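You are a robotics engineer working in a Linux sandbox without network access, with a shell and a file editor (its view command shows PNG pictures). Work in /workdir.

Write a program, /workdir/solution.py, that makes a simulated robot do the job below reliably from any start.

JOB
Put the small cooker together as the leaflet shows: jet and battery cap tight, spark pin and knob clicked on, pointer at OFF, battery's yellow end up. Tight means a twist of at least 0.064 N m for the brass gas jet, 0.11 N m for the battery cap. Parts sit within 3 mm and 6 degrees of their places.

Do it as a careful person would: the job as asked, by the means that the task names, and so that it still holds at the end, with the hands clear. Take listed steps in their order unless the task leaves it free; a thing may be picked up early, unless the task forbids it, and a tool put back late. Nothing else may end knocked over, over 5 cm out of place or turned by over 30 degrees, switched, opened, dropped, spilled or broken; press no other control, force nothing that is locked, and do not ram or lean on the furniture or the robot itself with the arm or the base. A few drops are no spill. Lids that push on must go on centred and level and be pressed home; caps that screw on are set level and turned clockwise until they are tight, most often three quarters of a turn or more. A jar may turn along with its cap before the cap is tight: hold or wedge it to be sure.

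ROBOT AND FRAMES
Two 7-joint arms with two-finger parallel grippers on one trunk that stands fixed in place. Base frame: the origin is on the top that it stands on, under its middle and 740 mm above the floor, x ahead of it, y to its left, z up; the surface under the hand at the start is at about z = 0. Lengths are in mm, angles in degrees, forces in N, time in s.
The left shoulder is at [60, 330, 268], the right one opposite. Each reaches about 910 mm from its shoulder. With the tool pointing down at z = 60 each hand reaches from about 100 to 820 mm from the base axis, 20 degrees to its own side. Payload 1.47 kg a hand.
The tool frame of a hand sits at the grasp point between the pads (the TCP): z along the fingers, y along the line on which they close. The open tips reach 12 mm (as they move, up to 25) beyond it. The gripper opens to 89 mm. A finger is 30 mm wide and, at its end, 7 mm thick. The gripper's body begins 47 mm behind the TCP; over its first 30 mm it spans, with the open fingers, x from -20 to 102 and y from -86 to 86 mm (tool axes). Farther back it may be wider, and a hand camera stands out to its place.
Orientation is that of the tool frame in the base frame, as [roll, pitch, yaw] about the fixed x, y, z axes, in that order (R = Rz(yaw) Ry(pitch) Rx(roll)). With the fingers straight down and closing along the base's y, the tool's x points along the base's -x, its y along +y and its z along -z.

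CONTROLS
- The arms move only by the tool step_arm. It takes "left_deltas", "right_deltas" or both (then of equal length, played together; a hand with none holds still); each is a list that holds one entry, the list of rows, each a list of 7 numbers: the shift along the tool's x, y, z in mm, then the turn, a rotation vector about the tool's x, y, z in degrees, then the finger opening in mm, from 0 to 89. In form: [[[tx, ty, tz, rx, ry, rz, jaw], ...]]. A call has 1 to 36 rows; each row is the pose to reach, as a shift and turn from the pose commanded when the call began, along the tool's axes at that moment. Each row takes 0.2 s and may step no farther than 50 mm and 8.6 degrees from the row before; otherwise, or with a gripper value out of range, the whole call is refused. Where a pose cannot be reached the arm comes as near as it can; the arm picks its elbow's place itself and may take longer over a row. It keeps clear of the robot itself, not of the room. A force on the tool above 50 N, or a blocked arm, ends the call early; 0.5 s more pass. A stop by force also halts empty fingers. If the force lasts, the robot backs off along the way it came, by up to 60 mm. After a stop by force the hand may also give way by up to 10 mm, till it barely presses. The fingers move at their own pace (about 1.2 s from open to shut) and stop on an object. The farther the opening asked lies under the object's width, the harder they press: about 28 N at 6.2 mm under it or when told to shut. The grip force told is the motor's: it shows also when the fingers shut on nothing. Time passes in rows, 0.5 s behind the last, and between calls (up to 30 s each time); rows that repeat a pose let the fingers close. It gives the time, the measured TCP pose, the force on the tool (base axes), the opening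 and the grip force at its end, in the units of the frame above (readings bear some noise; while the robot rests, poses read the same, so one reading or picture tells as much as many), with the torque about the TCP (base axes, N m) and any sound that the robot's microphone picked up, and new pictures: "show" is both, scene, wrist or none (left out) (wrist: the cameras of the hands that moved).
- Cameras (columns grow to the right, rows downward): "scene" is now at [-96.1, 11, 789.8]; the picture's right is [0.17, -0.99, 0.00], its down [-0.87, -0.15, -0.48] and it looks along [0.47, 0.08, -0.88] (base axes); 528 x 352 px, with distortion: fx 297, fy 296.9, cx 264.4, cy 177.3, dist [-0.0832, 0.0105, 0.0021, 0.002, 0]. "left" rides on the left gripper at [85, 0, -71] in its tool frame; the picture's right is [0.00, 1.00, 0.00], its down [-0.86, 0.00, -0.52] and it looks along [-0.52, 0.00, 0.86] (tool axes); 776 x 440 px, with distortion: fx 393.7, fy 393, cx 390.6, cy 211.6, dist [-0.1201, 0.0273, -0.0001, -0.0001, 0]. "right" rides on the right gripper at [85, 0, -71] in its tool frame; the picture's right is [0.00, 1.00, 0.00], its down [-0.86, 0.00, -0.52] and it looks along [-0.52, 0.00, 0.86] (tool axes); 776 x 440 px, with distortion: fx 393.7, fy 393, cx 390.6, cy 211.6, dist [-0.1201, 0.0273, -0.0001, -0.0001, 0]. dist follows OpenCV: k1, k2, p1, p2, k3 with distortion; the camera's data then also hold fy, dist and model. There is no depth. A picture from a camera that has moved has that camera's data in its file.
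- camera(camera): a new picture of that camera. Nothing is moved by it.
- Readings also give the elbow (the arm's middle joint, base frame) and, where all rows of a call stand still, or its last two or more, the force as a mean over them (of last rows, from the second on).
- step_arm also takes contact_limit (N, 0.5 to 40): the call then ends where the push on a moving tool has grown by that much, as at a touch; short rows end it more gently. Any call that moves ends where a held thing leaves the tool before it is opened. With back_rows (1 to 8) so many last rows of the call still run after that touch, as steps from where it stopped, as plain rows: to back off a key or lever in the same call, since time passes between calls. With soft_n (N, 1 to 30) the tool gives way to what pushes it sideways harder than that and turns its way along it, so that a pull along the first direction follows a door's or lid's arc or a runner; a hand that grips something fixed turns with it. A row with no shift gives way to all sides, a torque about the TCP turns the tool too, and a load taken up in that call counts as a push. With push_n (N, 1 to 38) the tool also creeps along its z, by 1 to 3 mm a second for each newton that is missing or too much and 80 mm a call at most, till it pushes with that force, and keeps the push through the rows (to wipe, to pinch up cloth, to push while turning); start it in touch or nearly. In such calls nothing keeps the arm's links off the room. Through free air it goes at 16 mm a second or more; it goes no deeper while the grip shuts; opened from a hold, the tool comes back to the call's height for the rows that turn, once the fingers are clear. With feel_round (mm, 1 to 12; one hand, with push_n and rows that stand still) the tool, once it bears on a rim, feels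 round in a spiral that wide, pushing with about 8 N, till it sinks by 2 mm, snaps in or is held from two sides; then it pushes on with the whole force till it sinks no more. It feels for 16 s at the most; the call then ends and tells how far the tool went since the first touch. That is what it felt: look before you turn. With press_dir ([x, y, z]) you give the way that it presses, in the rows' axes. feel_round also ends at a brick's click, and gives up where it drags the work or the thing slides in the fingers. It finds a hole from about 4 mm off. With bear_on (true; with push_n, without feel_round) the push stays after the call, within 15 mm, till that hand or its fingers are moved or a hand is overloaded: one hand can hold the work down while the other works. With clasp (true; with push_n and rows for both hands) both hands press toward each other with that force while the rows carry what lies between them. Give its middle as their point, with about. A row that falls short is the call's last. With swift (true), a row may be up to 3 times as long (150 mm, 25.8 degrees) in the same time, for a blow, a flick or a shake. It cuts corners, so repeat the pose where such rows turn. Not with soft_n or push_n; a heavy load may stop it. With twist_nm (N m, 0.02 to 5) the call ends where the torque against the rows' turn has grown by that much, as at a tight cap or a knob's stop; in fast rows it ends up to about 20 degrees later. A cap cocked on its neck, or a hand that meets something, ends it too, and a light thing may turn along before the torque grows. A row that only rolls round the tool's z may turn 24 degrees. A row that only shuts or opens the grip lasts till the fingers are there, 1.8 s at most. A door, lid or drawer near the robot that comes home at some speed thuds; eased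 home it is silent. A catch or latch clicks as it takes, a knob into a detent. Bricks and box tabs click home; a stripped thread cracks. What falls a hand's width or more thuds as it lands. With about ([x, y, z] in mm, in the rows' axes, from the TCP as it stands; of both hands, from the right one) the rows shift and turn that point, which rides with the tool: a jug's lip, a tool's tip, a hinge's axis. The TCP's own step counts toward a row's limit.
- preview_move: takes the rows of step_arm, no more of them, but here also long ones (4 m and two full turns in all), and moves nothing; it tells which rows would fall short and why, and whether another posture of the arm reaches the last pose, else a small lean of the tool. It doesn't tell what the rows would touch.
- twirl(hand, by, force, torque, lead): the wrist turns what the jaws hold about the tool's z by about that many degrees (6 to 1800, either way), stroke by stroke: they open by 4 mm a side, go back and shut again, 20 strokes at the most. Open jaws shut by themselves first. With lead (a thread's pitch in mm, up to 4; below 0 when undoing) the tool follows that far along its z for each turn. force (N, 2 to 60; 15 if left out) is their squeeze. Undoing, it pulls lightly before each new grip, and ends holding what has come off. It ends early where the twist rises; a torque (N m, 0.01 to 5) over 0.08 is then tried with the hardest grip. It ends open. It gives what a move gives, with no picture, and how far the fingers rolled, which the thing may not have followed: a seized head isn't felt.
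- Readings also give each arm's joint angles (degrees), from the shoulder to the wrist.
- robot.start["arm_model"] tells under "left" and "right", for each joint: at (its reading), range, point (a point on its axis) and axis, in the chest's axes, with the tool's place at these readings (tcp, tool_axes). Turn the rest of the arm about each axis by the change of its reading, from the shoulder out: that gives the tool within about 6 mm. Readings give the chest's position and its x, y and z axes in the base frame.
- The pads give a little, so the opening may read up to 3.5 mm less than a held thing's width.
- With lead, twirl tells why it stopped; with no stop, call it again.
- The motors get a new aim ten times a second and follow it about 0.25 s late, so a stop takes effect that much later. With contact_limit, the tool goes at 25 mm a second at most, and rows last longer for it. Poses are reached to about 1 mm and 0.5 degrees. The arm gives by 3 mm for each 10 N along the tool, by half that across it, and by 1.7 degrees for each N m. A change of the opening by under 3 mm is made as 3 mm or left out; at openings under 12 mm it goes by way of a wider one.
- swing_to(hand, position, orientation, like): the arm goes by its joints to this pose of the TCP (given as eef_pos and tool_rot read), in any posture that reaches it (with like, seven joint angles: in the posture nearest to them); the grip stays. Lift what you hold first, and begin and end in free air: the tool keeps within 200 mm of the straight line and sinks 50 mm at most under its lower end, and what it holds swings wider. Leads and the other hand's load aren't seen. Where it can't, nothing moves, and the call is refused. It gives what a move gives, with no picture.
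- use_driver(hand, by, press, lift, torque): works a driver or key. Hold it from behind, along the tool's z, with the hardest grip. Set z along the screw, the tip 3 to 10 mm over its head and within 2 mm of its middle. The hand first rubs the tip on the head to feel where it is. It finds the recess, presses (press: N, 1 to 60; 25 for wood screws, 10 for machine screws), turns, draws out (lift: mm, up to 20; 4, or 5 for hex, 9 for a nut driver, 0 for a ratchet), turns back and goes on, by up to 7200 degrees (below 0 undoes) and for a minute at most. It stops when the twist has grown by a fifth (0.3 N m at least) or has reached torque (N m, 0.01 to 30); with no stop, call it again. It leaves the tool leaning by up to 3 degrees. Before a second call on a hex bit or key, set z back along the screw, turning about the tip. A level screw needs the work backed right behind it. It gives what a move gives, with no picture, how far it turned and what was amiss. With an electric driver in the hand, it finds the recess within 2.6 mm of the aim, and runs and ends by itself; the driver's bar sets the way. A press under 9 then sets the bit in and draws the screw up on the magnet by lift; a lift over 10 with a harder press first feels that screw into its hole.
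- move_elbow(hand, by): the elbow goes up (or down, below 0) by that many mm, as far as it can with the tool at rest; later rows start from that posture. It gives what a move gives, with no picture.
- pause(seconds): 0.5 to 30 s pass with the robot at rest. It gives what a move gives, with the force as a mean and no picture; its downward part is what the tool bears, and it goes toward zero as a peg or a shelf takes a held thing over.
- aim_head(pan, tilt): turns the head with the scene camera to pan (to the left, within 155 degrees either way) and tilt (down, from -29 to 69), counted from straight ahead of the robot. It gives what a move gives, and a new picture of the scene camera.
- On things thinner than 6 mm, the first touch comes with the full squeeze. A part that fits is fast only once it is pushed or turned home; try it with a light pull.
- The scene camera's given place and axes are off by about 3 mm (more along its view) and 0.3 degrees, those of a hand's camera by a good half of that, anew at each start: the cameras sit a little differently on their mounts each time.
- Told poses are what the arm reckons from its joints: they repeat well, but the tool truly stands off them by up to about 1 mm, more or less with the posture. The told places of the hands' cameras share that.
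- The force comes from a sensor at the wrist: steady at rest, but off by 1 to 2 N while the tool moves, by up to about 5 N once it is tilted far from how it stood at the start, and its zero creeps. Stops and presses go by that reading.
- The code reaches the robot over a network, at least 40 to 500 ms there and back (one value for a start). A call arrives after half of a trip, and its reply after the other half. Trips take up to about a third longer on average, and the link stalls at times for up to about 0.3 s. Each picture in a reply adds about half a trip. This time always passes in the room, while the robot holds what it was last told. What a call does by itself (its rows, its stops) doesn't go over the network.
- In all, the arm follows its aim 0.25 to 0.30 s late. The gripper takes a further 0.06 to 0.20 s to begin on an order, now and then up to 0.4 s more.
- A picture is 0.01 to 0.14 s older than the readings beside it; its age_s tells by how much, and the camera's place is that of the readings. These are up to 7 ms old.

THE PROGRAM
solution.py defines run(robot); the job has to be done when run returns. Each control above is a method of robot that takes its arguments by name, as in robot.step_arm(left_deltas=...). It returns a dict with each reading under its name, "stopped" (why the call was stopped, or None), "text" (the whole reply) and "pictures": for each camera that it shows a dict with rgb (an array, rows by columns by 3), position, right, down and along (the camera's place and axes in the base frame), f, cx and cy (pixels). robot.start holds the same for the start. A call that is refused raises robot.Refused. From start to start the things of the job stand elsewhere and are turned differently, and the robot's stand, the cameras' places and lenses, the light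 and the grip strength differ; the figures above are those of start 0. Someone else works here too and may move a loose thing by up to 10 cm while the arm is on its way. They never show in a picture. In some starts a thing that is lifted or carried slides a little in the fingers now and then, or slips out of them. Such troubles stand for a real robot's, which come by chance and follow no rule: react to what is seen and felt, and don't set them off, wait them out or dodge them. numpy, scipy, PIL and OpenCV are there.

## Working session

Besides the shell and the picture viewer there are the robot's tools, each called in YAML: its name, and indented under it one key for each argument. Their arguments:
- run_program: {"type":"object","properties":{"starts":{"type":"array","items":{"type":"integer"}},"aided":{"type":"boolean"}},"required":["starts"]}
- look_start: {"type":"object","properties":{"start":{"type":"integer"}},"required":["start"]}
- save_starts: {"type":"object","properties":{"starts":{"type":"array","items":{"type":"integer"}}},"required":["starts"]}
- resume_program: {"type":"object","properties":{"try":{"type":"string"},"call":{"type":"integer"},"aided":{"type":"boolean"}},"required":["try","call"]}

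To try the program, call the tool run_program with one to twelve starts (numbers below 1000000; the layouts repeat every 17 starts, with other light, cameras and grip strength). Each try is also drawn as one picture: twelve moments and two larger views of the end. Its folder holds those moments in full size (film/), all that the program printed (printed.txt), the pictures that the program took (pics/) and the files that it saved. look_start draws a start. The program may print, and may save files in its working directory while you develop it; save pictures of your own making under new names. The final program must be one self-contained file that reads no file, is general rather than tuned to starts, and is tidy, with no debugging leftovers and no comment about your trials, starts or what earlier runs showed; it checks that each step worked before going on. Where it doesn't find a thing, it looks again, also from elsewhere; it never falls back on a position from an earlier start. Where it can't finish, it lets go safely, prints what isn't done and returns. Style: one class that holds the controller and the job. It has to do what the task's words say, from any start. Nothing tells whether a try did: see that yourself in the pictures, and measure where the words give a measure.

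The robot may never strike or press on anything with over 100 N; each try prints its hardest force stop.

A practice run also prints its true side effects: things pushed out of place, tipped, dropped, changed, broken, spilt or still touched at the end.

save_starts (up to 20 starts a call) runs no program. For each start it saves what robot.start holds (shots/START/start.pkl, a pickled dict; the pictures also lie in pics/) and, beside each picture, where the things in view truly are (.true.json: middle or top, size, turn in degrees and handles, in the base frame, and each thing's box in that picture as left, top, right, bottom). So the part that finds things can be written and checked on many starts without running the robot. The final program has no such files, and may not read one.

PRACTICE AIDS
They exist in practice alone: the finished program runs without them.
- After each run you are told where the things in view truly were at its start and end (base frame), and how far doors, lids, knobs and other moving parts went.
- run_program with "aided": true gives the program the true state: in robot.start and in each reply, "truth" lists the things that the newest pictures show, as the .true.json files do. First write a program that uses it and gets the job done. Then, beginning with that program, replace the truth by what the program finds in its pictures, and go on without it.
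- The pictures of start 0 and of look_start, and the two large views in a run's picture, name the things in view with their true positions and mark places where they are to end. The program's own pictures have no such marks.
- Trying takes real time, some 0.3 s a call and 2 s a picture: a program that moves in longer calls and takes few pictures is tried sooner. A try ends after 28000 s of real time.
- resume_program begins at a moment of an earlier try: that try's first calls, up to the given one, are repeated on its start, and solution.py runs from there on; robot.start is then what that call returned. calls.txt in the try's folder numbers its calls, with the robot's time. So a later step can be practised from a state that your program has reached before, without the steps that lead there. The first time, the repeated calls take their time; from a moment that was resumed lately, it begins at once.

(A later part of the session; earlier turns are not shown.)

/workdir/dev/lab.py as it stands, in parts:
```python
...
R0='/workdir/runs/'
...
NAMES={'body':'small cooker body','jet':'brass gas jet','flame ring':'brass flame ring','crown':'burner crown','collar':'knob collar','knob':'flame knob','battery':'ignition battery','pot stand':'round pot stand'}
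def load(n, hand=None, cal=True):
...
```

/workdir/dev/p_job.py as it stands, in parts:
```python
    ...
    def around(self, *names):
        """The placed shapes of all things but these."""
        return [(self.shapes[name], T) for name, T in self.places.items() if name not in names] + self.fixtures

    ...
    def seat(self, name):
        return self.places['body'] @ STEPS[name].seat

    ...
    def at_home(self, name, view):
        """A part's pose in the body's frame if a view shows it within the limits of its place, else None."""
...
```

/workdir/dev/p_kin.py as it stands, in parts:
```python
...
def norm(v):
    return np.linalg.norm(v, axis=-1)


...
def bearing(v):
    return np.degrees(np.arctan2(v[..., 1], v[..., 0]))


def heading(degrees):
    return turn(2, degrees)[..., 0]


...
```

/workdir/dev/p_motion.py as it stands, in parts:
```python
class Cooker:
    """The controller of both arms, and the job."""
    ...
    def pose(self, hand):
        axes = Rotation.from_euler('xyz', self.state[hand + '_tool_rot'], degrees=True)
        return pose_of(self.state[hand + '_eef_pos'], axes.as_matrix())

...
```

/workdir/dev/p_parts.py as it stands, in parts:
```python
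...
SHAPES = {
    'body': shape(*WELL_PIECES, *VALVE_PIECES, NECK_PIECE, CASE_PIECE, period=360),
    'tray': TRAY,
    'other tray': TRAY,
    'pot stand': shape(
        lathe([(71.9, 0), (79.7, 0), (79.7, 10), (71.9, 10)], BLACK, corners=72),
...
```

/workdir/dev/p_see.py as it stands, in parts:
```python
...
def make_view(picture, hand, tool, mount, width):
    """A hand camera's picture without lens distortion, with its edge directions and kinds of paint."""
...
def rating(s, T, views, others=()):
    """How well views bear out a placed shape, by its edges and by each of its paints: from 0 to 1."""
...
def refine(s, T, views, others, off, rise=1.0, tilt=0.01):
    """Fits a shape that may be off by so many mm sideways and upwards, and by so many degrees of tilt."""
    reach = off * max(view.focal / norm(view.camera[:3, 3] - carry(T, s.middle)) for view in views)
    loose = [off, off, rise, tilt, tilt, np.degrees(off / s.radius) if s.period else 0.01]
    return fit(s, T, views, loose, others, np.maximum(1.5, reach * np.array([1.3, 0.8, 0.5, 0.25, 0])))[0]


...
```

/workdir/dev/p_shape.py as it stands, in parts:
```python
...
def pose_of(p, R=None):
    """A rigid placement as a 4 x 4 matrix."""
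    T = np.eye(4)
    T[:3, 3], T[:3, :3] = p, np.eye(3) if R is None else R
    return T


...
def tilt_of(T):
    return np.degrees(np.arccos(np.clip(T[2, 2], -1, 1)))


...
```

run_program:
  starts: [3400,3401,3402,3403,3404,3405,3406,3407,3408,3409,3410,3411]

```text
start 3400: the program ran to its end; ended at 791 s after 351 calls; force stops 0; side effects: none; picture: runs/042_start3400/film.png
truly, at the start (base frame, mm): small cooker body middle [281.0, 83.0, 45.0], turned -87.0 degrees; burner cup middle [224.0, 508.0, 25.0], turned -26.0 degrees; drip ring middle [380.0, -249.0, 10.0], turned -102.0 degrees; brass flame ring middle [222.0, 401.0, 14.0], turned 79.0 degrees; burner crown middle [238.0, 327.0, 13.0], turned -92.0 degrees; round pot stand middle [386.0, 403.0, 29.0], turned -92.0 degrees; ignition battery middle [400.0, -371.0, 29.0], turned -102.0 degrees; spark pin middle [332.0, -356.0, 26.0], turned 78.0 degrees; flame knob middle [235.0, -258.0, 18.0], turned -52.0 degrees; fittings tray middle [320.0, -267.0, 9.0], turned -102.0 degrees; leaflet middle [621.0, 71.0, 133.0], turned -87.0 degrees; burner tray middle [341.0, 405.0, 7.0], turned -92.0 degrees
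truly, at the end (base frame, mm): small cooker body middle [281.0, 83.0, 45.0], turned -87.0 degrees; burner cup middle [278.0, 140.0, 71.0], turned -173.0 degrees; drip ring middle [279.0, 140.0, 76.0], turned -25.0 degrees; brass flame ring middle [279.0, 140.0, 94.0], turned 123.0 degrees; burner crown middle [279.0, 139.0, 105.0], turned -1.0 degrees; round pot stand middle [386.0, 403.0, 29.0], turned -92.0 degrees; ignition battery middle [400.0, -371.0, 29.0], turned -102.0 degrees; flame knob middle [235.0, -258.0, 18.0], turned -52.0 degrees; burner tray middle [341.0, 405.0, 7.0], turned -92.0 degrees; fittings tray middle [320.0, -267.0, 9.0], turned -102.0 degrees
Stopped: the crown is not to be found. Not done: crown, collar, knob, battery, battery cap, pot stand.

start 3401: the program ran to its end; ended at 861 s after 402 calls; force stops 0; side effects: none; picture: runs/042_start3401/film.png
truly, at the start (base frame, mm): small cooker body middle [282.0, 131.0, 45.0], turned -84.0 degrees; burner cup middle [161.0, 584.0, 21.0], turned -49.0 degrees; drip ring middle [334.0, -160.0, 10.0], turned -87.0 degrees; brass flame ring middle [181.0, 435.0, 14.0], turned 69.0 degrees; burner crown middle [203.0, 358.0, 13.0], turned -90.0 degrees; round pot stand middle [348.0, 440.0, 29.0], turned -90.0 degrees; knob collar middle [195.0, -115.0, 9.0], turned -81.0 degrees; ignition battery middle [385.0, -272.0, 29.0], turned -87.0 degrees; spark pin middle [315.0, -276.0, 26.0], turned 93.0 degrees; flame knob middle [196.0, -206.0, 18.0], turned -37.0 degrees; battery cap middle [180.0, -282.0, 17.0], turned 93.0 degrees; leaflet middle [576.0, 82.0, 133.0], turned -89.0 degrees; fittings tray middle [281.0, -192.0, 9.0], turned -87.0 degrees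; burner tray middle [303.0, 440.0, 7.0], turned -90.0 degrees
truly, at the end (base frame, mm): small cooker body middle [282.0, 131.0, 45.0], turned -85.0 degrees; burner cup middle [276.0, 189.0, 71.0], turned -59.0 degrees; drip ring middle [277.0, 188.0, 76.0], turned -113.0 degrees; brass flame ring middle [276.0, 188.0, 94.0], turned 120.0 degrees; burner crown middle [276.0, 189.0, 105.0], turned -130.0 degrees; round pot stand middle [277.0, 188.0, 95.0], turned -175.0 degrees; knob collar middle [238.0, 45.0, 75.0], turned -61.0 degrees; spark pin middle [314.0, 192.0, 72.0], turned -155.0 degrees; flame knob middle [238.0, 44.0, 93.0], turned -85.0 degrees; battery cap middle [344.0, 54.0, 83.0], turned 57.0 degrees; burner tray middle [303.0, 440.0, 7.0], turned -90.0 degrees; fittings tray middle [281.0, -192.0, 9.0], turned -87.0 degrees

start 3402: the program ran to its end; ended at 870 s after 386 calls; force stops 0; side effects: none; picture: runs/042_start3402/film.png
truly, at the start (base frame, mm): small cooker body middle [303.0, 30.0, 45.0], turned -12.0 degrees; burner cup middle [146.0, 473.0, 21.0], turned 136.0 degrees; drip ring middle [408.0, -260.0, 10.0], turned -90.0 degrees; brass flame ring middle [235.0, 361.0, 14.0], turned -80.0 degrees; burner crown middle [247.0, 288.0, 13.0], turned -80.0 degrees; round pot stand middle [376.0, 393.0, 29.0], turned -80.0 degrees; knob collar middle [232.0, -213.0, 9.0], turned 165.0 degrees; ignition battery middle [453.0, -375.0, 29.0], turned -90.0 degrees; brass gas jet middle [313.0, -375.0, 14.0], turned 90.0 degrees; spark pin middle [383.0, -375.0, 26.0], turned 90.0 degrees; flame knob middle [238.0, -297.0, 18.0], turned -106.0 degrees; battery cap middle [248.0, -375.0, 17.0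], turned 90.0 degrees; leaflet middle [627.0, 60.0, 133.0], turned -91.0 degrees; fittings tray middle [353.0, -290.0, 9.0], turned -90.0 degrees; burner tray middle [332.0, 386.0, 7.0], turned -80.0 degrees
truly, at the end (base frame, mm): small cooker body middle [302.0, 30.0, 45.0], turned -12.0 degrees; burner cup middle [247.0, 42.0, 71.0], turned 4.0 degrees; drip ring middle [246.0, 41.0, 76.0], turned -11.0 degrees; brass flame ring middle [247.0, 42.0, 94.0], turned -46.0 degrees; burner crown middle [247.0, 42.0, 105.0], turned -136.0 degrees; round pot stand middle [246.0, 42.0, 95.0], turned 168.0 degrees; knob collar middle [372.0, -38.0, 75.0], turned -177.0 degrees; spark pin middle [254.0, 79.0, 72.0], turned 122.0 degrees; flame knob middle [373.0, -38.0, 93.0], turned -12.0 degrees; battery cap middle [395.0, 67.0, 83.0], turned 83.0 degrees; burner tray middle [332.0, 386.0, 7.0], turned -80.0 degrees; fittings tray middle [353.0, -290.0, 9.0], turned -90.0 degrees

start 3403: the program ran to its end; ended at 855 s after 379 calls; force stops 0; side effects: none; picture: runs/042_start3403/film.png
truly, at the start (base frame, mm): small cooker body middle [285.0, -123.0, 45.0], turned -93.0 degrees; burner cup middle [132.0, 210.0, 21.0], turned 166.0 degrees; drip ring middle [385.0, -427.0, 10.0], turned -96.0 degrees; brass flame ring middle [218.0, 339.0, 12.0], turned 40.0 degrees; burner crown middle [253.0, 108.0, 13.0], turned -90.0 degrees; round pot stand middle [398.0, 190.0, 29.0], turned -90.0 degrees; knob collar middle [250.0, -372.0, 9.0], turned -96.0 degrees; ignition battery middle [419.0, -546.0, 29.0], turned -96.0 degrees; brass gas jet middle [279.0, -533.0, 14.0], turned 84.0 degrees; spark pin middle [349.0, -540.0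, 26.0], turned 84.0 degrees; flame knob middle [242.0, -454.0, 18.0], turned -46.0 degrees; battery cap middle [215.0, -527.0, 17.0], turned 84.0 degrees; leaflet middle [616.0, -114.0, 133.0], turned -90.0 degrees; fittings tray middle [327.0, -452.0, 9.0], turned -96.0 degrees; burner tray middle [353.0, 190.0, 7.0], turned -90.0 degrees
truly, at the end (base frame, mm): small cooker body middle [285.0, -123.0, 45.0], turned -93.0 degrees; burner cup middle [288.0, -66.0, 71.0], turned -122.0 degrees; drip ring middle [288.0, -66.0, 76.0], turned -9.0 degrees; brass flame ring middle [288.0, -66.0, 94.0], turned -173.0 degrees; burner crown middle [289.0, -66.0, 105.0], turned -123.0 degrees; round pot stand middle [288.0, -66.0, 95.0], turned -94.0 degrees; knob collar middle [228.0, -202.0, 75.0], turned -99.0 degrees; spark pin middle [326.0, -68.0, 72.0], turned -127.0 degrees; flame knob middle [228.0, -202.0, 93.0], turned -93.0 degrees; battery cap middle [335.0, -209.0, 83.0], turned -170.0 degrees; fittings tray middle [327.0, -452.0, 9.0], turned -96.0 degrees; burner tray middle [353.0, 190.0, 7.0], turned -90.0 degrees

start 3404: the program ran to its end; ended at 860 s after 375 calls; force stops 0; side effects: none; picture: runs/042_start3404/film.png
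truly, at the start (base frame, mm): small cooker body middle [320.0, 66.0, 45.0], turned -93.0 degrees; burner cup middle [83.0, 458.0, 21.0], turned -104.0 degrees; drip ring middle [408.0, -210.0, 10.0], turned -90.0 degrees; brass flame ring middle [255.0, 412.0, 14.0], turned 26.0 degrees; burner crown middle [253.0, 308.0, 13.0], turned -90.0 degrees; round pot stand middle [398.0, 390.0, 29.0], turned -90.0 degrees; knob collar middle [289.0, -166.0, 9.0], turned -113.0 degrees; ignition battery middle [453.0, -325.0, 29.0], turned -90.0 degrees; brass gas jet middle [313.0, -325.0, 14.0], turned 90.0 degrees; spark pin middle [383.0, -325.0, 26.0], turned 90.0 degrees; flame knob middle [268.0, -250.0, 18.0], turned -40.0 degrees; battery cap middle [248.0, -325.0, 17.0], turned 90.0 degrees; fittings tray middle [353.0, -240.0, 9.0], turned -90.0 degrees; leaflet middle [621.0, 118.0, 133.0], turned -91.0 degrees; burner tray middle [353.0, 390.0, 7.0], turned -90.0 degrees
truly, at the end (base frame, mm): small cooker body middle [320.0, 66.0, 45.0], turned -93.0 degrees; burner cup middle [322.0, 123.0, 71.0], turned -167.0 degrees; drip ring middle [323.0, 123.0, 76.0], turned -49.0 degrees; brass flame ring middle [322.0, 123.0, 94.0], turned -37.0 degrees; burner crown middle [322.0, 124.0, 105.0], turned 148.0 degrees; round pot stand middle [323.0, 124.0, 95.0], turned -92.0 degrees; knob collar middle [265.0, -14.0, 75.0], turned -85.0 degrees; spark pin middle [360.0, 122.0, 72.0], turned -163.0 degrees; flame knob middle [264.0, -14.0, 93.0], turned -93.0 degrees; battery cap middle [371.0, -19.0, 83.0], turned -170.0 degrees; burner tray middle [353.0, 390.0, 7.0], turned -90.0 degrees; fittings tray middle [353.0, -240.0, 9.0], turned -90.0 degrees

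start 3405: the program ran to its end; ended at 730 s after 374 calls; force stops 0; side effects: none; picture: runs/042_start3405/film.png
truly, at the start (base frame, mm): small cooker body middle [312.0, 97.0, 45.0], turned -15.0 degrees; burner cup middle [124.0, 553.0, 21.0], turned -43.0 degrees; drip ring middle [387.0, -180.0, 10.0], turned -85.0 degrees; brass flame ring middle [253.0, 432.0, 14.0], turned -90.0 degrees; burner crown middle [253.0, 358.0, 13.0], turned -90.0 degrees; round pot stand middle [398.0, 440.0, 29.0], turned -90.0 degrees; knob collar middle [222.0, -142.0, 9.0], turned 87.0 degrees; ignition battery middle [442.0, -291.0, 29.0], turned -85.0 degrees; brass gas jet middle [302.0, -303.0, 14.0], turned 95.0 degrees; spark pin middle [372.0, -297.0, 26.0], turned 95.0 degrees; flame knob middle [254.0, -255.0, 18.0], turned 13.0 degrees; battery cap middle [238.0, -309.0, 17.0], turned 95.0 degrees; leaflet middle [628.0, 145.0, 133.0], turned -91.0 degrees; fittings tray middle [335.0, -215.0, 9.0], turned -85.0 degrees; burner tray middle [353.0, 440.0, 7.0], turned -90.0 degrees
truly, at the end (base frame, mm): small cooker body middle [312.0, 97.0, 45.0], turned -15.0 degrees; burner cup middle [256.0, 112.0, 71.0], turned -103.0 degrees; drip ring middle [257.0, 112.0, 76.0], turned -10.0 degrees; brass flame ring middle [256.0, 112.0, 94.0], turned -165.0 degrees; burner crown middle [257.0, 112.0, 105.0], turned 164.0 degrees; round pot stand middle [258.0, 111.0, 95.0], turned 165.0 degrees; knob collar middle [378.0, 25.0, 75.0], turned 57.0 degrees; spark pin middle [267.0, 148.0, 72.0], turned 95.0 degrees; flame knob middle [378.0, 25.0, 93.0], turned -15.0 degrees; battery cap middle [406.0, 128.0, 83.0], turned 51.0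 degrees; burner tray middle [353.0, 440.0, 7.0], turned -90.0 degrees; fittings tray middle [335.0, -215.0, 9.0], turned -85.0 degrees

start 3406: the program ran to its end; ended at 899 s after 382 calls; force stops 0; side effects: none; picture: runs/042_start3406/film.png
truly, at the start (base frame, mm): small cooker body middle [262.0, 134.0, 45.0], turned -170.0 degrees; drip ring middle [408.0, -110.0, 10.0], turned -90.0 degrees; brass flame ring middle [253.0, 482.0, 14.0], turned -90.0 degrees; burner crown middle [253.0, 408.0, 13.0], turned -90.0 degrees; round pot stand middle [398.0, 490.0, 29.0], turned -90.0 degrees; knob collar middle [242.0, -74.0, 9.0], turned -1.0 degrees; ignition battery middle [453.0, -225.0, 29.0], turned -90.0 degrees; brass gas jet middle [313.0, -225.0, 14.0], turned 90.0 degrees; spark pin middle [383.0, -225.0, 26.0], turned 90.0 degrees; flame knob middle [283.0, -152.0, 18.0], turned 39.0 degrees; battery cap middle [248.0, -225.0, 17.0], turned 90.0 degrees; leaflet middle [618.0, 185.0, 133.0], turned -90.0 degrees; burner tray middle [353.0, 490.0, 7.0], turned -90.0 degrees; fittings tray middle [353.0, -140.0, 9.0], turned -90.0 degrees
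truly, at the end (base frame, mm): small cooker body middle [262.0, 134.0, 45.0], turned -170.0 degrees; burner cup middle [319.0, 144.0, 71.0], turned -4.0 degrees; drip ring middle [318.0, 144.0, 76.0], turned -34.0 degrees; brass flame ring middle [318.0, 144.0, 94.0], turned 131.0 degrees; burner crown middle [318.0, 144.0, 105.0], turned -94.0 degrees; round pot stand middle [318.0, 144.0, 95.0], turned -170.0 degrees; knob collar middle [171.0, 170.0, 75.0], turned 55.0 degrees; spark pin middle [325.0, 107.0, 72.0], turned 171.0 degrees; flame knob middle [171.0, 170.0, 93.0], turned -170.0 degrees; battery cap middle [191.0, 65.0, 83.0], turned -165.0 degrees; burner tray middle [353.0, 490.0, 7.0], turned -90.0 degrees; fittings tray middle [353.0, -140.0, 9.0], turned -90.0 degrees; leaflet middle [618.0, 185.0, 133.0], turned -90.0 degrees

start 3407: the program ran to its end; ended at 787 s after 358 calls; force stops 0; side effects: none; picture: runs/042_start3407/film.png
truly, at the start (base frame, mm): small cooker body middle [262.0, 96.0, 45.0], turned -173.0 degrees; drip ring middle [402.0, -216.0, 10.0], turned -96.0 degrees; brass flame ring middle [253.0, 382.0, 14.0], turned -90.0 degrees; burner crown middle [253.0, 308.0, 13.0], turned -90.0 degrees; round pot stand middle [398.0, 390.0, 29.0], turned -90.0 degrees; knob collar middle [236.0, -148.0, 9.0], turned 135.0 degrees; ignition battery middle [435.0, -335.0, 29.0], turned -96.0 degrees; brass gas jet middle [296.0, -321.0, 14.0], turned 84.0 degrees; spark pin middle [366.0, -328.0, 26.0], turned 84.0 degrees; flame knob middle [260.0, -229.0, 18.0], turned -30.0 degrees; battery cap middle [231.0, -315.0, 17.0], turned 84.0 degrees; fittings tray middle [344.0, -241.0, 9.0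], turned -96.0 degrees; leaflet middle [618.0, 85.0, 133.0], turned -90.0 degrees; burner tray middle [353.0, 390.0, 7.0], turned -90.0 degrees
truly, at the end (base frame, mm): small cooker body middle [262.0, 96.0, 45.0], turned -173.0 degrees; burner cup middle [319.0, 104.0, 71.0], turned 0.0 degrees; drip ring middle [319.0, 104.0, 76.0], turned -89.0 degrees; brass flame ring middle [320.0, 104.0, 94.0], turned -158.0 degrees; burner crown middle [320.0, 103.0, 105.0], turned -83.0 degrees; round pot stand middle [319.0, 104.0, 95.0], turned -173.0 degrees; knob collar middle [173.0, 138.0, 75.0], turned 127.0 degrees; spark pin middle [324.0, 66.0, 72.0], turned 174.0 degrees; flame knob middle [173.0, 137.0, 93.0], turned -173.0 degrees; battery cap middle [187.0, 31.0, 83.0], turned 92.0 degrees; burner tray middle [353.0, 390.0, 7.0], turned -90.0 degrees; fittings tray middle [344.0, -241.0, 9.0], turned -96.0 degrees

start 3408: the program ran to its end; ended at 823 s after 429 calls; force stops 0; side effects: none; picture: runs/042_start3408/film.png
truly, at the start (base frame, mm): small cooker body middle [215.0, 16.0, 45.0], turned -86.0 degrees; drip ring middle [332.0, -280.0, 10.0], turned -89.0 degrees; brass flame ring middle [180.0, 342.0, 14.0], turned 150.0 degrees; burner crown middle [200.0, 265.0, 13.0], turned -90.0 degrees; round pot stand middle [344.0, 348.0, 29.0], turned -90.0 degrees; knob collar middle [192.0, -240.0, 9.0], turned -89.0 degrees; ignition battery middle [379.0, -395.0, 29.0], turned -89.0 degrees; brass gas jet middle [239.0, -396.0, 14.0], turned 91.0 degrees; spark pin middle [309.0, -396.0, 26.0], turned 91.0 degrees; flame knob middle [223.0, -306.0, 18.0], turned 100.0 degrees; battery cap middle [174.0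, -397.0, 17.0], turned 91.0 degrees; leaflet middle [570.0, -36.0, 133.0], turned -88.0 degrees; fittings tray middle [278.0, -311.0, 9.0], turned -89.0 degrees
truly, at the end (base frame, mm): small cooker body middle [215.0, 16.0, 45.0], turned -87.0 degrees; burner cup middle [211.0, 74.0, 71.0], turned 20.0 degrees; drip ring middle [212.0, 74.0, 76.0], turned 35.0 degrees; brass flame ring middle [212.0, 74.0, 94.0], turned 48.0 degrees; burner crown middle [212.0, 74.0, 105.0], turned -116.0 degrees; round pot stand middle [212.0, 73.0, 95.0], turned -87.0 degrees; knob collar middle [168.0, -69.0, 75.0], turned -131.0 degrees; spark pin middle [249.0, 76.0, 72.0], turned -87.0 degrees; flame knob middle [168.0, -69.0, 93.0], turned -86.0 degrees; battery cap middle [275.0, -63.0, 83.0], turned 98.0 degrees; burner tray middle [299.0, 348.0, 7.0], turned -90.0 degrees; fittings tray middle [278.0, -311.0, 9.0], turned -89.0 degrees

start 3409: the program ran to its end; ended at 773 s after 401 calls; force stops 0; side effects: none; picture: runs/042_start3409/film.png
truly, at the start (base frame, mm): small cooker body middle [307.0, 177.0, 45.0], turned -7.0 degrees; burner cup middle [62.0, 579.0, 21.0], turned -17.0 degrees; drip ring middle [386.0, -126.0, 10.0], turned -104.0 degrees; brass flame ring middle [106.0, 497.0, 10.0], turned -90.0 degrees; burner crown middle [253.0, 408.0, 13.0], turned -90.0 degrees; round pot stand middle [398.0, 490.0, 29.0], turned -90.0 degrees; knob collar middle [244.0, -54.0, 9.0], turned -149.0 degrees; ignition battery middle [402.0, -249.0, 29.0], turned -104.0 degrees; flame knob middle [251.0, -136.0, 18.0], turned -54.0 degrees; battery cap middle [203.0, -199.0, 17.0], turned 76.0 degrees; leaflet middle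 [619.0, 225.0, 133.0], turned -90.0 degrees; burner tray middle [353.0, 490.0, 7.0], turned -90.0 degrees; fittings tray middle [326.0, -142.0, 9.0], turned -104.0 degrees
truly, at the end (base frame, mm): small cooker body middle [307.0, 177.0, 45.0], turned -7.0 degrees; burner cup middle [250.0, 185.0, 71.0], turned -26.0 degrees; drip ring middle [250.0, 183.0, 76.0], turned -156.0 degrees; brass flame ring middle [251.0, 185.0, 94.0], turned 36.0 degrees; burner crown middle [251.0, 185.0, 105.0], turned -127.0 degrees; round pot stand middle [250.0, 184.0, 95.0], turned -97.0 degrees; knob collar middle [383.0, 114.0, 75.0], turned -141.0 degrees; spark pin middle [255.0, 221.0, 72.0], turned 64.0 degrees; flame knob middle [383.0, 115.0, 93.0], turned -7.0 degrees; battery cap middle [396.0, 221.0, 83.0], turned 103.0 degrees; burner tray middle [353.0, 490.0, 7.0], turned -90.0 degrees; fittings tray middle [326.0, -142.0, 9.0], turned -104.0 degrees; leaflet middle [619.0, 225.0, 133.0], turned -90.0 degrees

start 3410: the program ran to its end; ended at 824 s after 380 calls; force stops 0; side effects: none; picture: runs/042_start3410/film.png
truly, at the start (base frame, mm): small cooker body middle [307.0, -127.0, 45.0], turned 22.0 degrees; burner cup middle [253.0, 268.0, 25.0], turned -90.0 degrees; drip ring middle [371.0, -394.0, 10.0], turned 74.0 degrees; brass flame ring middle [88.0, 200.0, 10.0], turned 180.0 degrees; burner crown middle [253.0, 108.0, 13.0], turned -90.0 degrees; round pot stand middle [398.0, 190.0, 29.0], turned -90.0 degrees; knob collar middle [231.0, -370.0, 9.0], turned 102.0 degrees; ignition battery middle [447.0, -531.0, 29.0], turned -92.0 degrees; brass gas jet middle [308.0, -527.0, 14.0], turned 88.0 degrees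; spark pin middle [378.0, -529.0, 26.0], turned 88.0 degrees; flame knob middle [224.0, -450.0, 18.0], turned 49.0 degrees; battery cap middle [243.0, -525.0, 17.0], turned 88.0 degrees; leaflet middle [618.0, -115.0, 133.0], turned -90.0 degrees; burner tray middle [353.0, 190.0, 7.0], turned -90.0 degrees
truly, at the end (base frame, mm): small cooker body middle [307.0, -127.0, 45.0], turned 22.0 degrees; burner cup middle [254.0, -149.0, 71.0], turned -98.0 degrees; drip ring middle [254.0, -149.0, 76.0], turned 81.0 degrees; brass flame ring middle [254.0, -150.0, 94.0], turned -53.0 degrees; burner crown middle [254.0, -149.0, 105.0], turned -68.0 degrees; round pot stand middle [254.0, -151.0, 95.0], turned -158.0 degrees; knob collar middle [403.0, -144.0, 75.0], turned -175.0 degrees; spark pin middle [240.0, -114.0, 72.0], turned 91.0 degrees; flame knob middle [403.0, -144.0, 93.0], turned 22.0 degrees; battery cap middle [363.0, -45.0, 83.0], turned 115.0 degrees; fittings tray middle [350.0, -443.0, 9.0], turned -92.0 degrees; burner tray middle [353.0, 190.0, 7.0], turned -90.0 degrees

start 3411: the program ran to its end; ended at 733 s after 383 calls; force stops 0; side effects: none; picture: runs/042_start3411/film.png
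truly, at the start (base frame, mm): small cooker body middle [315.0, -132.0, 45.0], turned -89.0 degrees; burner cup middle [132.0, 184.0, 21.0], turned -163.0 degrees; drip ring middle [412.0, -417.0, 10.0], turned -103.0 degrees; brass flame ring middle [230.0, 289.0, 15.0], turned -102.0 degrees; burner crown middle [253.0, 108.0, 13.0], turned -90.0 degrees; round pot stand middle [398.0, 190.0, 29.0], turned -90.0 degrees; knob collar middle [259.0, -381.0, 9.0], turned -94.0 degrees; ignition battery middle [432.0, -551.0, 29.0], turned -94.0 degrees; brass gas jet middle [292.0, -541.0, 14.0], turned 86.0 degrees; spark pin middle [362.0, -546.0, 26.0], turned 86.0 degrees; flame knob middle [279.0, -467.0, 18.0], turned -168.0 degrees; battery cap middle [228.0, -536.0, 17.0], turned 86.0 degrees; leaflet middle [628.0, -104.0, 133.0], turned -89.0 degrees; burner tray middle [353.0, 190.0, 7.0], turned -90.0 degrees
truly, at the end (base frame, mm): small cooker body middle [315.0, -133.0, 45.0], turned -89.0 degrees; burner cup middle [314.0, -75.0, 71.0], turned 108.0 degrees; drip ring middle [314.0, -76.0, 76.0], turned -12.0 degrees; brass flame ring middle [314.0, -76.0, 94.0], turned -56.0 degrees; burner crown middle [315.0, -75.0, 105.0], turned -89.0 degrees; round pot stand middle [313.0, -76.0, 95.0], turned -89.0 degrees; knob collar middle [264.0, -216.0, 75.0], turned -107.0 degrees; spark pin middle [351.0, -74.0, 72.0], turned -115.0 degrees; flame knob middle [265.0, -216.0, 93.0], turned -89.0 degrees; battery cap middle [372.0, -214.0, 83.0], turned 121.0 degrees; fittings tray middle [338.0, -459.0, 9.0], turned -94.0 degrees; burner tray middle [353.0, 190.0, 7.0], turned -90.0 degrees
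```

```bash
cd /workdir/runs/042_start3400; ls pics | tr '\n' ' ' | cut -c1-1500; echo; sed -n '195,290p' calls.txt | awk '{printf "%s:%s:%s ", $1,$2,substr($4,1,4)}'; cat pics/$(ls pics | grep json | sed -n 40p)
```

```text
000_left.json 000_left.png 000_right.json 000_right.png 000_scene.json 000_scene.png 005_left.json 005_left.png 009_left.json 009_left.png 013_left.json 013_left.png 017_left.json 017_left.png 022_right.json 022_right.png 026_right.json 026_right.png 030_right.json 030_right.png 034_right.json 034_right.png 039_right.json 039_right.png 043_right.json 043_right.png 047_right.json 047_right.png 051_right.json 051_right.png 055_right.json 055_right.png 059_right.json 059_right.png 063_right.json 063_right.png 068_left.json 068_left.png 072_left.json 072_left.png 075_left.json 075_left.png 079_left.json 079_left.png 082_left.json 082_left.png 086_left.json 086_left.png 090_left.json 090_left.png 095_right.json 095_right.png 099_right.json 099_right.png 102_right.json 102_right.png 106_right.json 106_right.png 110_right.json 110_right.png 113_right.json 113_right.png 115_right.json 115_right.png 122_right.json 122_right.png 124_right.json 124_right.png 147_right.json 147_right.png 150_right.json 150_right.png 152_right.json 152_right.png 154_right.json 154_right.png 161_right.json 161_right.png 163_right.json 163_right.png 178_right.json 178_right.png 182_left.json 182_left.png 184_left.json 184_left.png 186_left.json 186_left.png 193_left.json 193_left.png 195_left.json 195_left.png 203_left.json 203_left.png 207_right.json 207_right.png 209_right.json 209_right.png 211_right.json 211_right.png 218_right.json 218_right.png 220_right.json 220_right.png 230_right.json 230_right.png

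195:498.5:swin 196:502.2:swin 197:504.2:step 198:504.6:came 199:506.9:step 200:507.5:came 201:511.2:step 202:511.6:came 203:514.5:step 204:516.4:step 205:518.8:step 206:521.4:swin 207:523.5:swin 208:525.1:swin 209:528.2:swin 210:530.1:swin 211:531.4:step 212:532.0:came 213:535.3:step 214:535.7:came 215:538.4:step 216:541.6:step 217:543.5:step 218:545.1:step 219:546.7:step 220:548.8:step 221:549.4:came 222:553.9:swin 223:556.7:swin 224:558.9:step 225:559.3:came 226:561.7:step 227:562.2:came 228:566.0:step 229:566.4:came 230:569.4:step 231:571.2:step 232:573.7:step 233:576.2:swin 234:578.5:swin 235:580.1:swin 236:583.1:swin 237:584.5:step 238:585.0:came 239:588.1:step 240:588.6:came 241:590.6:step 242:592.3:step 243:594.5:step 244:596.3:step 245:597.7:step 246:600.0:step 247:600.5:came 248:603.2:swin 249:604.7:step 250:605.3:came 251:608.5:swin 252:609.9:step 253:610.4:came 254:615.0:swin 255:616.4:step 256:616.9:came 257:620.0:swin 258:622.3:step 259:622.7:came 260:630.0:swin 261:631.5:step 262:632.1:came 263:634.4:swin 264:635.7:step 265:636.3:came 266:638.5:swin 267:644.6:swin 268:646.0:step 269:646.5:came 270:648.9:swin 271:650.5:step 272:650.9:came 273:658.2:swin 274:659.6:step 275:660.1:came 276:662.4:swin 277:663.7:step 278:664.2:came 279:667.8:swin 280:670.6:swin 281:673.0:swin 282:675.1:swin 283:678.4:swin 284:681.0:swin 285:683.1:swin 286:685.0:swin 287:690.1:swin 288:691.7:step 289:692.2:came 290:695.4:swin {"position": [218.5, 137.4, 192.0], "right": [-0.049, 0.9988, -0.0008], "down": [0.8534, 0.0422, 0.5195], "along": [0.519, 0.0248, -0.8544], "f": 393.7, "cx": 390.6, "cy": 211.6, "fy": 393.0, "dist": [-0.1201, 0.0273, -0.0001, -0.0001, 0], "model": "radial", "age_s": 0.043}
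```

```bash
cd /workdir/dev; cp ../solution.py /workdir/dev/final_042.py; ./mk "" collar; tail -1 ../solution.py; grep -n "def got" -A16 lab.py
```

```text
RESUME=''; STOP_AT='collar'
87:def got(run,n,mount=None):
88-    m=metas(run)[n]; ns=sorted(metas(run)); fs=sorted((f[:-4] for f in glob.glob(R0+run+'/pics/*.png') if 'scene' not in f),key=lambda f:int(os.path.basename(f).split('_')[0])); base=fs[len(fs)-len(ns)+ns.index(n)]
89-    pic=json.load(open(base+'.json')); pic['rgb']=cv2.imread(base+'.png')[:,:,::-1]
90-    v=make_view(pic,m['hand'],m['tool'],m['mount'] if mount is None else mount,m['width']); v.name='%s#%d'%(run[:3],n); v.truth=m['truth']; v.rgb=(v.tone/16)**2-25; v.m=m; v.raw=pic['rgb']
91-    return v
```

run_program:
  starts: [3400]
  aided: true

```text
start 3400: the program ran to its end; ended at 618 s after 269 calls; force stops 0; side effects: none; picture: runs/043_start3400/film.png
truly, at the start (base frame, mm): small cooker body middle [281.0, 83.0, 45.0], turned -87.0 degrees; burner cup middle [224.0, 508.0, 25.0], turned -26.0 degrees; drip ring middle [380.0, -249.0, 10.0], turned -102.0 degrees; brass flame ring middle [222.0, 401.0, 14.0], turned 79.0 degrees; burner crown middle [238.0, 327.0, 13.0], turned -92.0 degrees; round pot stand middle [386.0, 403.0, 29.0], turned -92.0 degrees; ignition battery middle [400.0, -371.0, 29.0], turned -102.0 degrees; spark pin middle [332.0, -356.0, 26.0], turned 78.0 degrees; flame knob middle [235.0, -258.0, 18.0], turned -52.0 degrees; fittings tray middle [320.0, -267.0, 9.0], turned -102.0 degrees; leaflet middle [621.0, 71.0, 133.0], turned -87.0 degrees; burner tray middle [341.0, 405.0, 7.0], turned -92.0 degrees
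truly, at the end (base frame, mm): small cooker body middle [282.0, 82.0, 45.0], turned -87.0 degrees; burner cup middle [279.0, 140.0, 71.0], turned -174.0 degrees; drip ring middle [278.0, 140.0, 76.0], turned -9.0 degrees; brass flame ring middle [279.0, 139.0, 94.0], turned 124.0 degrees; burner crown middle [279.0, 138.0, 105.0], turned 0.0 degrees; round pot stand middle [386.0, 403.0, 29.0], turned -92.0 degrees; knob collar middle [223.0, -148.0, 9.0], turned -176.0 degrees; ignition battery middle [400.0, -371.0, 29.0], turned -102.0 degrees; spark pin middle [316.0, 142.0, 72.0], turned -158.0 degrees; flame knob middle [235.0, -258.0, 18.0], turned -52.0 degrees; battery cap middle [200.0, -328.0, 17.0], turned 78.0 degrees; burner tray middle [341.0, 405.0, 7.0], turned -92.0 degrees; fittings tray middle [320.0, -267.0, 9.0], turned -102.0 degrees
drip ring tries 2 felt 0
Stopped: dev stop. Not done: collar, knob, battery, battery cap, pot stand.
done 6 calls 269 elbow gap 137 fold 178 real 824
```

```bash
cd /workdir/dev; ./lg 043 3400 crown 30 | cut -c1-160;  ./lg 043 3400 "flame ring" 30 | cut -c1-160; cat > ../solution.py <<'EOF'
import pickle
def run(robot):
    pickle.dump(robot.start, open('at.pkl', 'wb'))
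    for h in ('left', 'right'):
        pickle.dump(robot.camera(camera=h), open('cam_%s.pkl' % h, 'wb'))
EOF
```

```text
STEP crown call 236 real 732
 plan crown m 0.8 to [278. 139.5 95.9] left [-0. 0. 33.1] lean 0 cost 513 1.2s
 see crown 0.78 True [238.4 326.7 4. ] err [0.4 -0.3 0. ] tt 0 [240]
 see crown 0.69 True [238.5 326.8 4.1] err [0.5 -0.2 0.1] tt 0 [240, 242]
 see crown 0.71 True [238.5 326.7 4.1] err [0.5 -0.3 0.1] tt 0 [240, 242, 244]
 grip crown True
 refused 248 swing_to
 refused 250 swing_to
 held crown [0.6 0. 34.4] was [0.1 0. 33. ] lean [-0. -0. 0.] err [0.1 0.9 1.4] tt 0
 held crown [0.5 0. 34.4] was [0.6 0. 34.4] lean [-0. -0. 0.] err [0.7 1.1 0.9] tt 0
 enter crown True foot 97.0 calls 1
 home crown True 0.84 [0.9 0.5 0. -0. -0. 0. ] err [-0.3 0.5 -0.1] tt 0
STEP flame ring call 204 real 651
 plan flame ring m 0.8 to [278.5 139.7 84.1] left [-0. 0. 31.3] lean 0 cost 475 0.6s
 see flame ring 0.82 True [221.4 400.8 4. ] err [-0.6 -0.2 0. ] tt 2 [209]
 see flame ring 0.85 True [221.6 400.9 4.2] err [-0.4 -0.1 0.2] tt 2 [209, 211]
 see flame ring 0.84 True [220.9 400.8 4.4] tilt2.2 err [-0.7 -0.2 0.4] tt 2 [209, 211, 213]
 grip flame ring True
 refused 217 swing_to
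 refused 219 swing_to
 held flame ring [-0.1 0. 31.4] was [0.7 0. 31.3] lean [0.2 -2.2 0.1] err [0.2 -0.3 1.1] tt 2
 held flame ring [-0.3 -0. 31.4] was [-0.1 0. 31.4] lean [-0. 0. 0.] err [-0.2 0.3 0.1] tt 0
 enter flame ring True foot 84.4 calls 1
 home flame ring True 0.84 [0.6 0.8 0. -0. -0. -0. ] err [-0.2 -0.1 -0.1] tt 0
```

resume_program:
  try: "042_start3400"
  call: 246
  aided: true

```text
start 3400: the program ran to its end; ended at 599 s after 2 calls; force stops 0; side effects: none; picture: runs/044_start3400/film.png
truly, at the start (base frame, mm): small cooker body middle [281.0, 83.0, 45.0], turned -87.0 degrees; burner cup middle [224.0, 508.0, 25.0], turned -26.0 degrees; drip ring middle [380.0, -249.0, 10.0], turned -102.0 degrees; brass flame ring middle [222.0, 401.0, 14.0], turned 79.0 degrees; burner crown middle [238.0, 327.0, 13.0], turned -92.0 degrees; round pot stand middle [386.0, 403.0, 29.0], turned -92.0 degrees; ignition battery middle [400.0, -371.0, 29.0], turned -102.0 degrees; spark pin middle [332.0, -356.0, 26.0], turned 78.0 degrees; flame knob middle [235.0, -258.0, 18.0], turned -52.0 degrees; fittings tray middle [320.0, -267.0, 9.0], turned -102.0 degrees; leaflet middle [621.0, 71.0, 133.0], turned -87.0 degrees; burner tray middle [341.0, 405.0, 7.0], turned -92.0 degrees
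truly, at the end (base frame, mm): small cooker body middle [281.0, 83.0, 45.0], turned -87.0 degrees; burner cup middle [279.0, 140.0, 71.0], turned -173.0 degrees; drip ring middle [279.0, 140.0, 76.0], turned -25.0 degrees; brass flame ring middle [279.0, 140.0, 94.0], turned 124.0 degrees; burner crown middle [280.0, 140.0, 105.0], turned -1.0 degrees; round pot stand middle [386.0, 403.0, 29.0], turned -92.0 degrees; knob collar middle [223.0, -148.0, 9.0], turned -176.0 degrees; ignition battery middle [400.0, -371.0, 29.0], turned -102.0 degrees; spark pin middle [316.0, 142.0, 72.0], turned -157.0 degrees; flame knob middle [235.0, -258.0, 18.0], turned -52.0 degrees; battery cap middle [200.0, -328.0, 17.0], turned 78.0 degrees; fittings tray middle [320.0, -267.0, 9.0], turned -102.0 degrees; burner tray middle [341.0, 405.0, 7.0], turned -92.0 degrees; leaflet middle [621.0, 71.0, 133.0], turned -87.0 degrees
```

```bash
cd /workdir/dev; ./mk final; cat > t39.py <<'EOF'
import pickle,sys,glob
exec(open('/workdir/solution.py').read())
np.set_printoptions(precision=2,suppress=True,linewidth=170)
d='/workdir/runs/044_start3400/'
at=pickle.load(open(d+'at.pkl','rb')); cam=pickle.load(open(d+'cam_left.pkl','rb'))
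n,sv=pickle.load(open('/workdir/runs/043_start3400/state_crown.pkl','rb')); c=Cooker.__new__(Cooker); vars(c).update(sv); c.state=at
print(at['left_eef_pos'],at['left_tool_rot'],at['left_width'])
M=pickle.load(open('/workdir/runs/043_start3400/meta.pkl','rb')); c.places['body']=M[-1]['places']['body']; print(M[-1]['tool'][:3,3],bearing(-M[-1]['tool'][:,0]))
view=make_view(cam['pictures']['left'],'left',c.pose('left'),c.mounts['left'],at['left_width'])
name='crown'; s,seat,others=SHAPES[name],c.seat(name),c.around(name)
print('seat',seat[:3,3], {k:v[:3,3] for k,v in c.done.items()})
for dx in (-1,0,1):
  for dy in (-1,0,1):
    T=refine(s,pose_of([dx,dy,0])@seat,[view],others,2,0.7); r=rating(s,T,[view],others); L=refine(s,T,[view],others,3,rise=3,tilt=6)
    print(dx,dy,T[:3,3],'%.2f'%r,'lean %.1f %.2f'%(tilt_of(L),rating(s,L,[view],others)),L[:3,3])
print(c.at_home(name,view))
im=cam['pictures']['left']['rgb'][:,:,::-1]; cv2.imwrite('/tmp/a.png',im)
EOF
python3 t39.py
```

```text
[279.0, 139.0, 208.9] [179.8, 0.0, 78.1] 89.0
[278.3 138.6 189.9] -102.00000000000001
seat [278.14 139.39  95.85] {'jet': array([ 0.14,  0.15, 57.  ]), 'spark pin': array([-0.12, 37.63, 50.  ]), 'burner cup': array([ 0.1 ,  0.93, 50.  ]), 'drip ring': array([ 0.1 , -0.11, 70.  ]), 'flame ring': array([ 0.57,  0.79, 84.  ])}
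-1 -1 [280.34 139.8   96.65] 0.88 lean 1.4 0.88 [280.16 139.69  96.81]
-1 0 [280.34 139.82  96.66] 0.89 lean 1.5 0.89 [280.16 139.62  96.72]
-1 1 [280.34 139.87  96.71] 0.88 lean 1.4 0.88 [280.17 139.65  96.77]
0 -1 [280.36 139.8   96.64] 0.88 lean 1.5 0.89 [280.16 139.67  96.8 ]
0 0 [280.36 139.84  96.68] 0.88 lean 1.3 0.88 [280.2  139.66  96.82]
0 1 [280.36 139.86  96.69] 0.89 lean 1.4 0.88 [280.17 139.66  96.78]
1 -1 [280.38 139.81  96.67] 0.89 lean 1.4 0.87 [280.16 139.7   96.84]
1 0 [280.38 139.84  96.69] 0.90 lean 1.5 0.89 [280.15 139.65  96.77]
1 1 [280.37 139.85  96.68] 0.89 lean 1.4 0.88 [280.17 139.68  96.79]
[[ 1.    0.   -0.   -0.32]
 [-0.    1.    0.    2.25]
 [ 0.   -0.    1.   96.  ]
 [ 0.    0.    0.    1.  ]]
```

View /tmp/a.png

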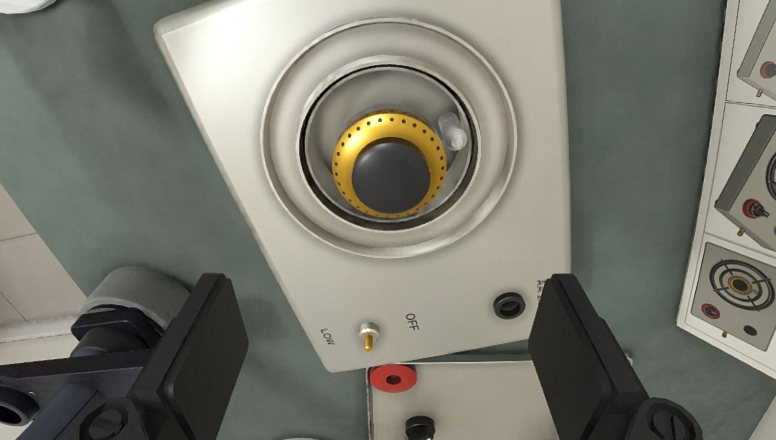

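```bash
cd /workdir/dev; cat > t40.py <<'EOF'
from lab import *
import re
num=lambda s:np.array(s.split(),float)
rows={}
for d in sorted(sum((glob.glob(R0+r+'_start*') for r in sys.argv[1:]),[])):
    if not os.path.exists(d+'/log.txt'): continue
    for l in open(d+'/log.txt'):
        m=re.match(r'  seat (.*?) \[(.*?)\] body-based \[(.*?)\] true \[(.*?)\]',l)
        if m: seat=num(m[3]); true=num(m[4])
        m=re.match(r'  home (.*?) (True|False) (\S+) \[(.*?)\] err \[(.*?)\]',l)
        if m: rows.setdefault(m[1],[]).append((norm(num(m[4])[:2]),m[2]=='True',d[-9:]))
for k,v in rows.items(): print('%-12s'%k,len(v),np.sort([x[0] for x in v])[::-1][:7],'median %.1f'%np.median([x[0] for x in v]),[x[2] for x in v if not x[1]])
# true offsets at the end, from the last truth of each run
out={}
for d in sorted(sum((glob.glob(R0+r+'_start*') for r in sys.argv[1:]),[])):
    if not os.path.exists(d+'/meta.pkl'): continue
    M=pickle.load(open(d+'/meta.pkl','rb')); t=M[-1]['truth']
    if M[-1]['cur']!='pot stand' or 'burner cup' not in t: continue
    b=t['small cooker body']; well=np.array(b['centre'][:2])-57.5*heading(b['yaw'])[:2]
    for k in ('burner cup','drip ring','flame ring','crown','pot stand'):
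        if NAMES.get(k,k) in t: out.setdefault(k,[]).append(norm(np.array(t[NAMES.get(k,k)]['centre'][:2])-well))
for k,v in out.items(): print('true %-12s'%k,len(v),np.sort(v)[::-1][:7],'median %.1f'%np.median(v))
EOF
python3 t40.py 034 035 036 037 038 040
```

```text
jet          43 [0.54 0.51 0.5  0.5  0.45 0.42 0.4 ] median 0.2 []
spark pin    39 [0.71 0.71 0.67 0.67 0.67 0.63 0.58] median 0.4 []
burner cup   41 [1.   0.95 0.94 0.94 0.86 0.81 0.8 ] median 0.5 []
drip ring    35 [1.48 1.3  1.02 1.02 1.   0.99 0.81] median 0.6 []
flame ring   35 [1.61 1.5  1.3  1.17 0.94 0.91 0.9 ] median 0.4 []
crown        35 [1.8  1.42 1.24 1.22 1.1  1.02 0.85] median 0.5 []
collar       35 [1.2  1.06 1.03 1.02 1.   0.92 0.86] median 0.6 []
knob         35 [1.41 1.3  1.14 1.13 1.   0.86 0.85] median 0.6 []
battery      38 [1.49 1.36 1.2  1.08 0.86 0.82 0.81] median 0.5 []
battery cap  43 [2.6  1.72 1.41 1.39 1.2  1.17 1.14] median 0.8 []
pot stand    35 [1.56 1.21 1.14 1.14 1.12 1.08 0.99] median 0.6 []
true burner cup   35 [1.56 1.47 1.22 1.2  1.16 1.16 1.15] median 0.6
true drip ring    35 [1.71 1.71 1.56 1.47 1.42 1.42 1.3 ] median 0.9
true flame ring   35 [2.5  2.43 2.04 1.56 1.46 1.28 1.22] median 0.9
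true crown        35 [3.2  2.07 2.04 2.04 1.73 1.47 1.28] median 1.1
true pot stand    35 [2.05 2.01 1.87 1.71 1.42 1.42 1.39] median 1.0
```

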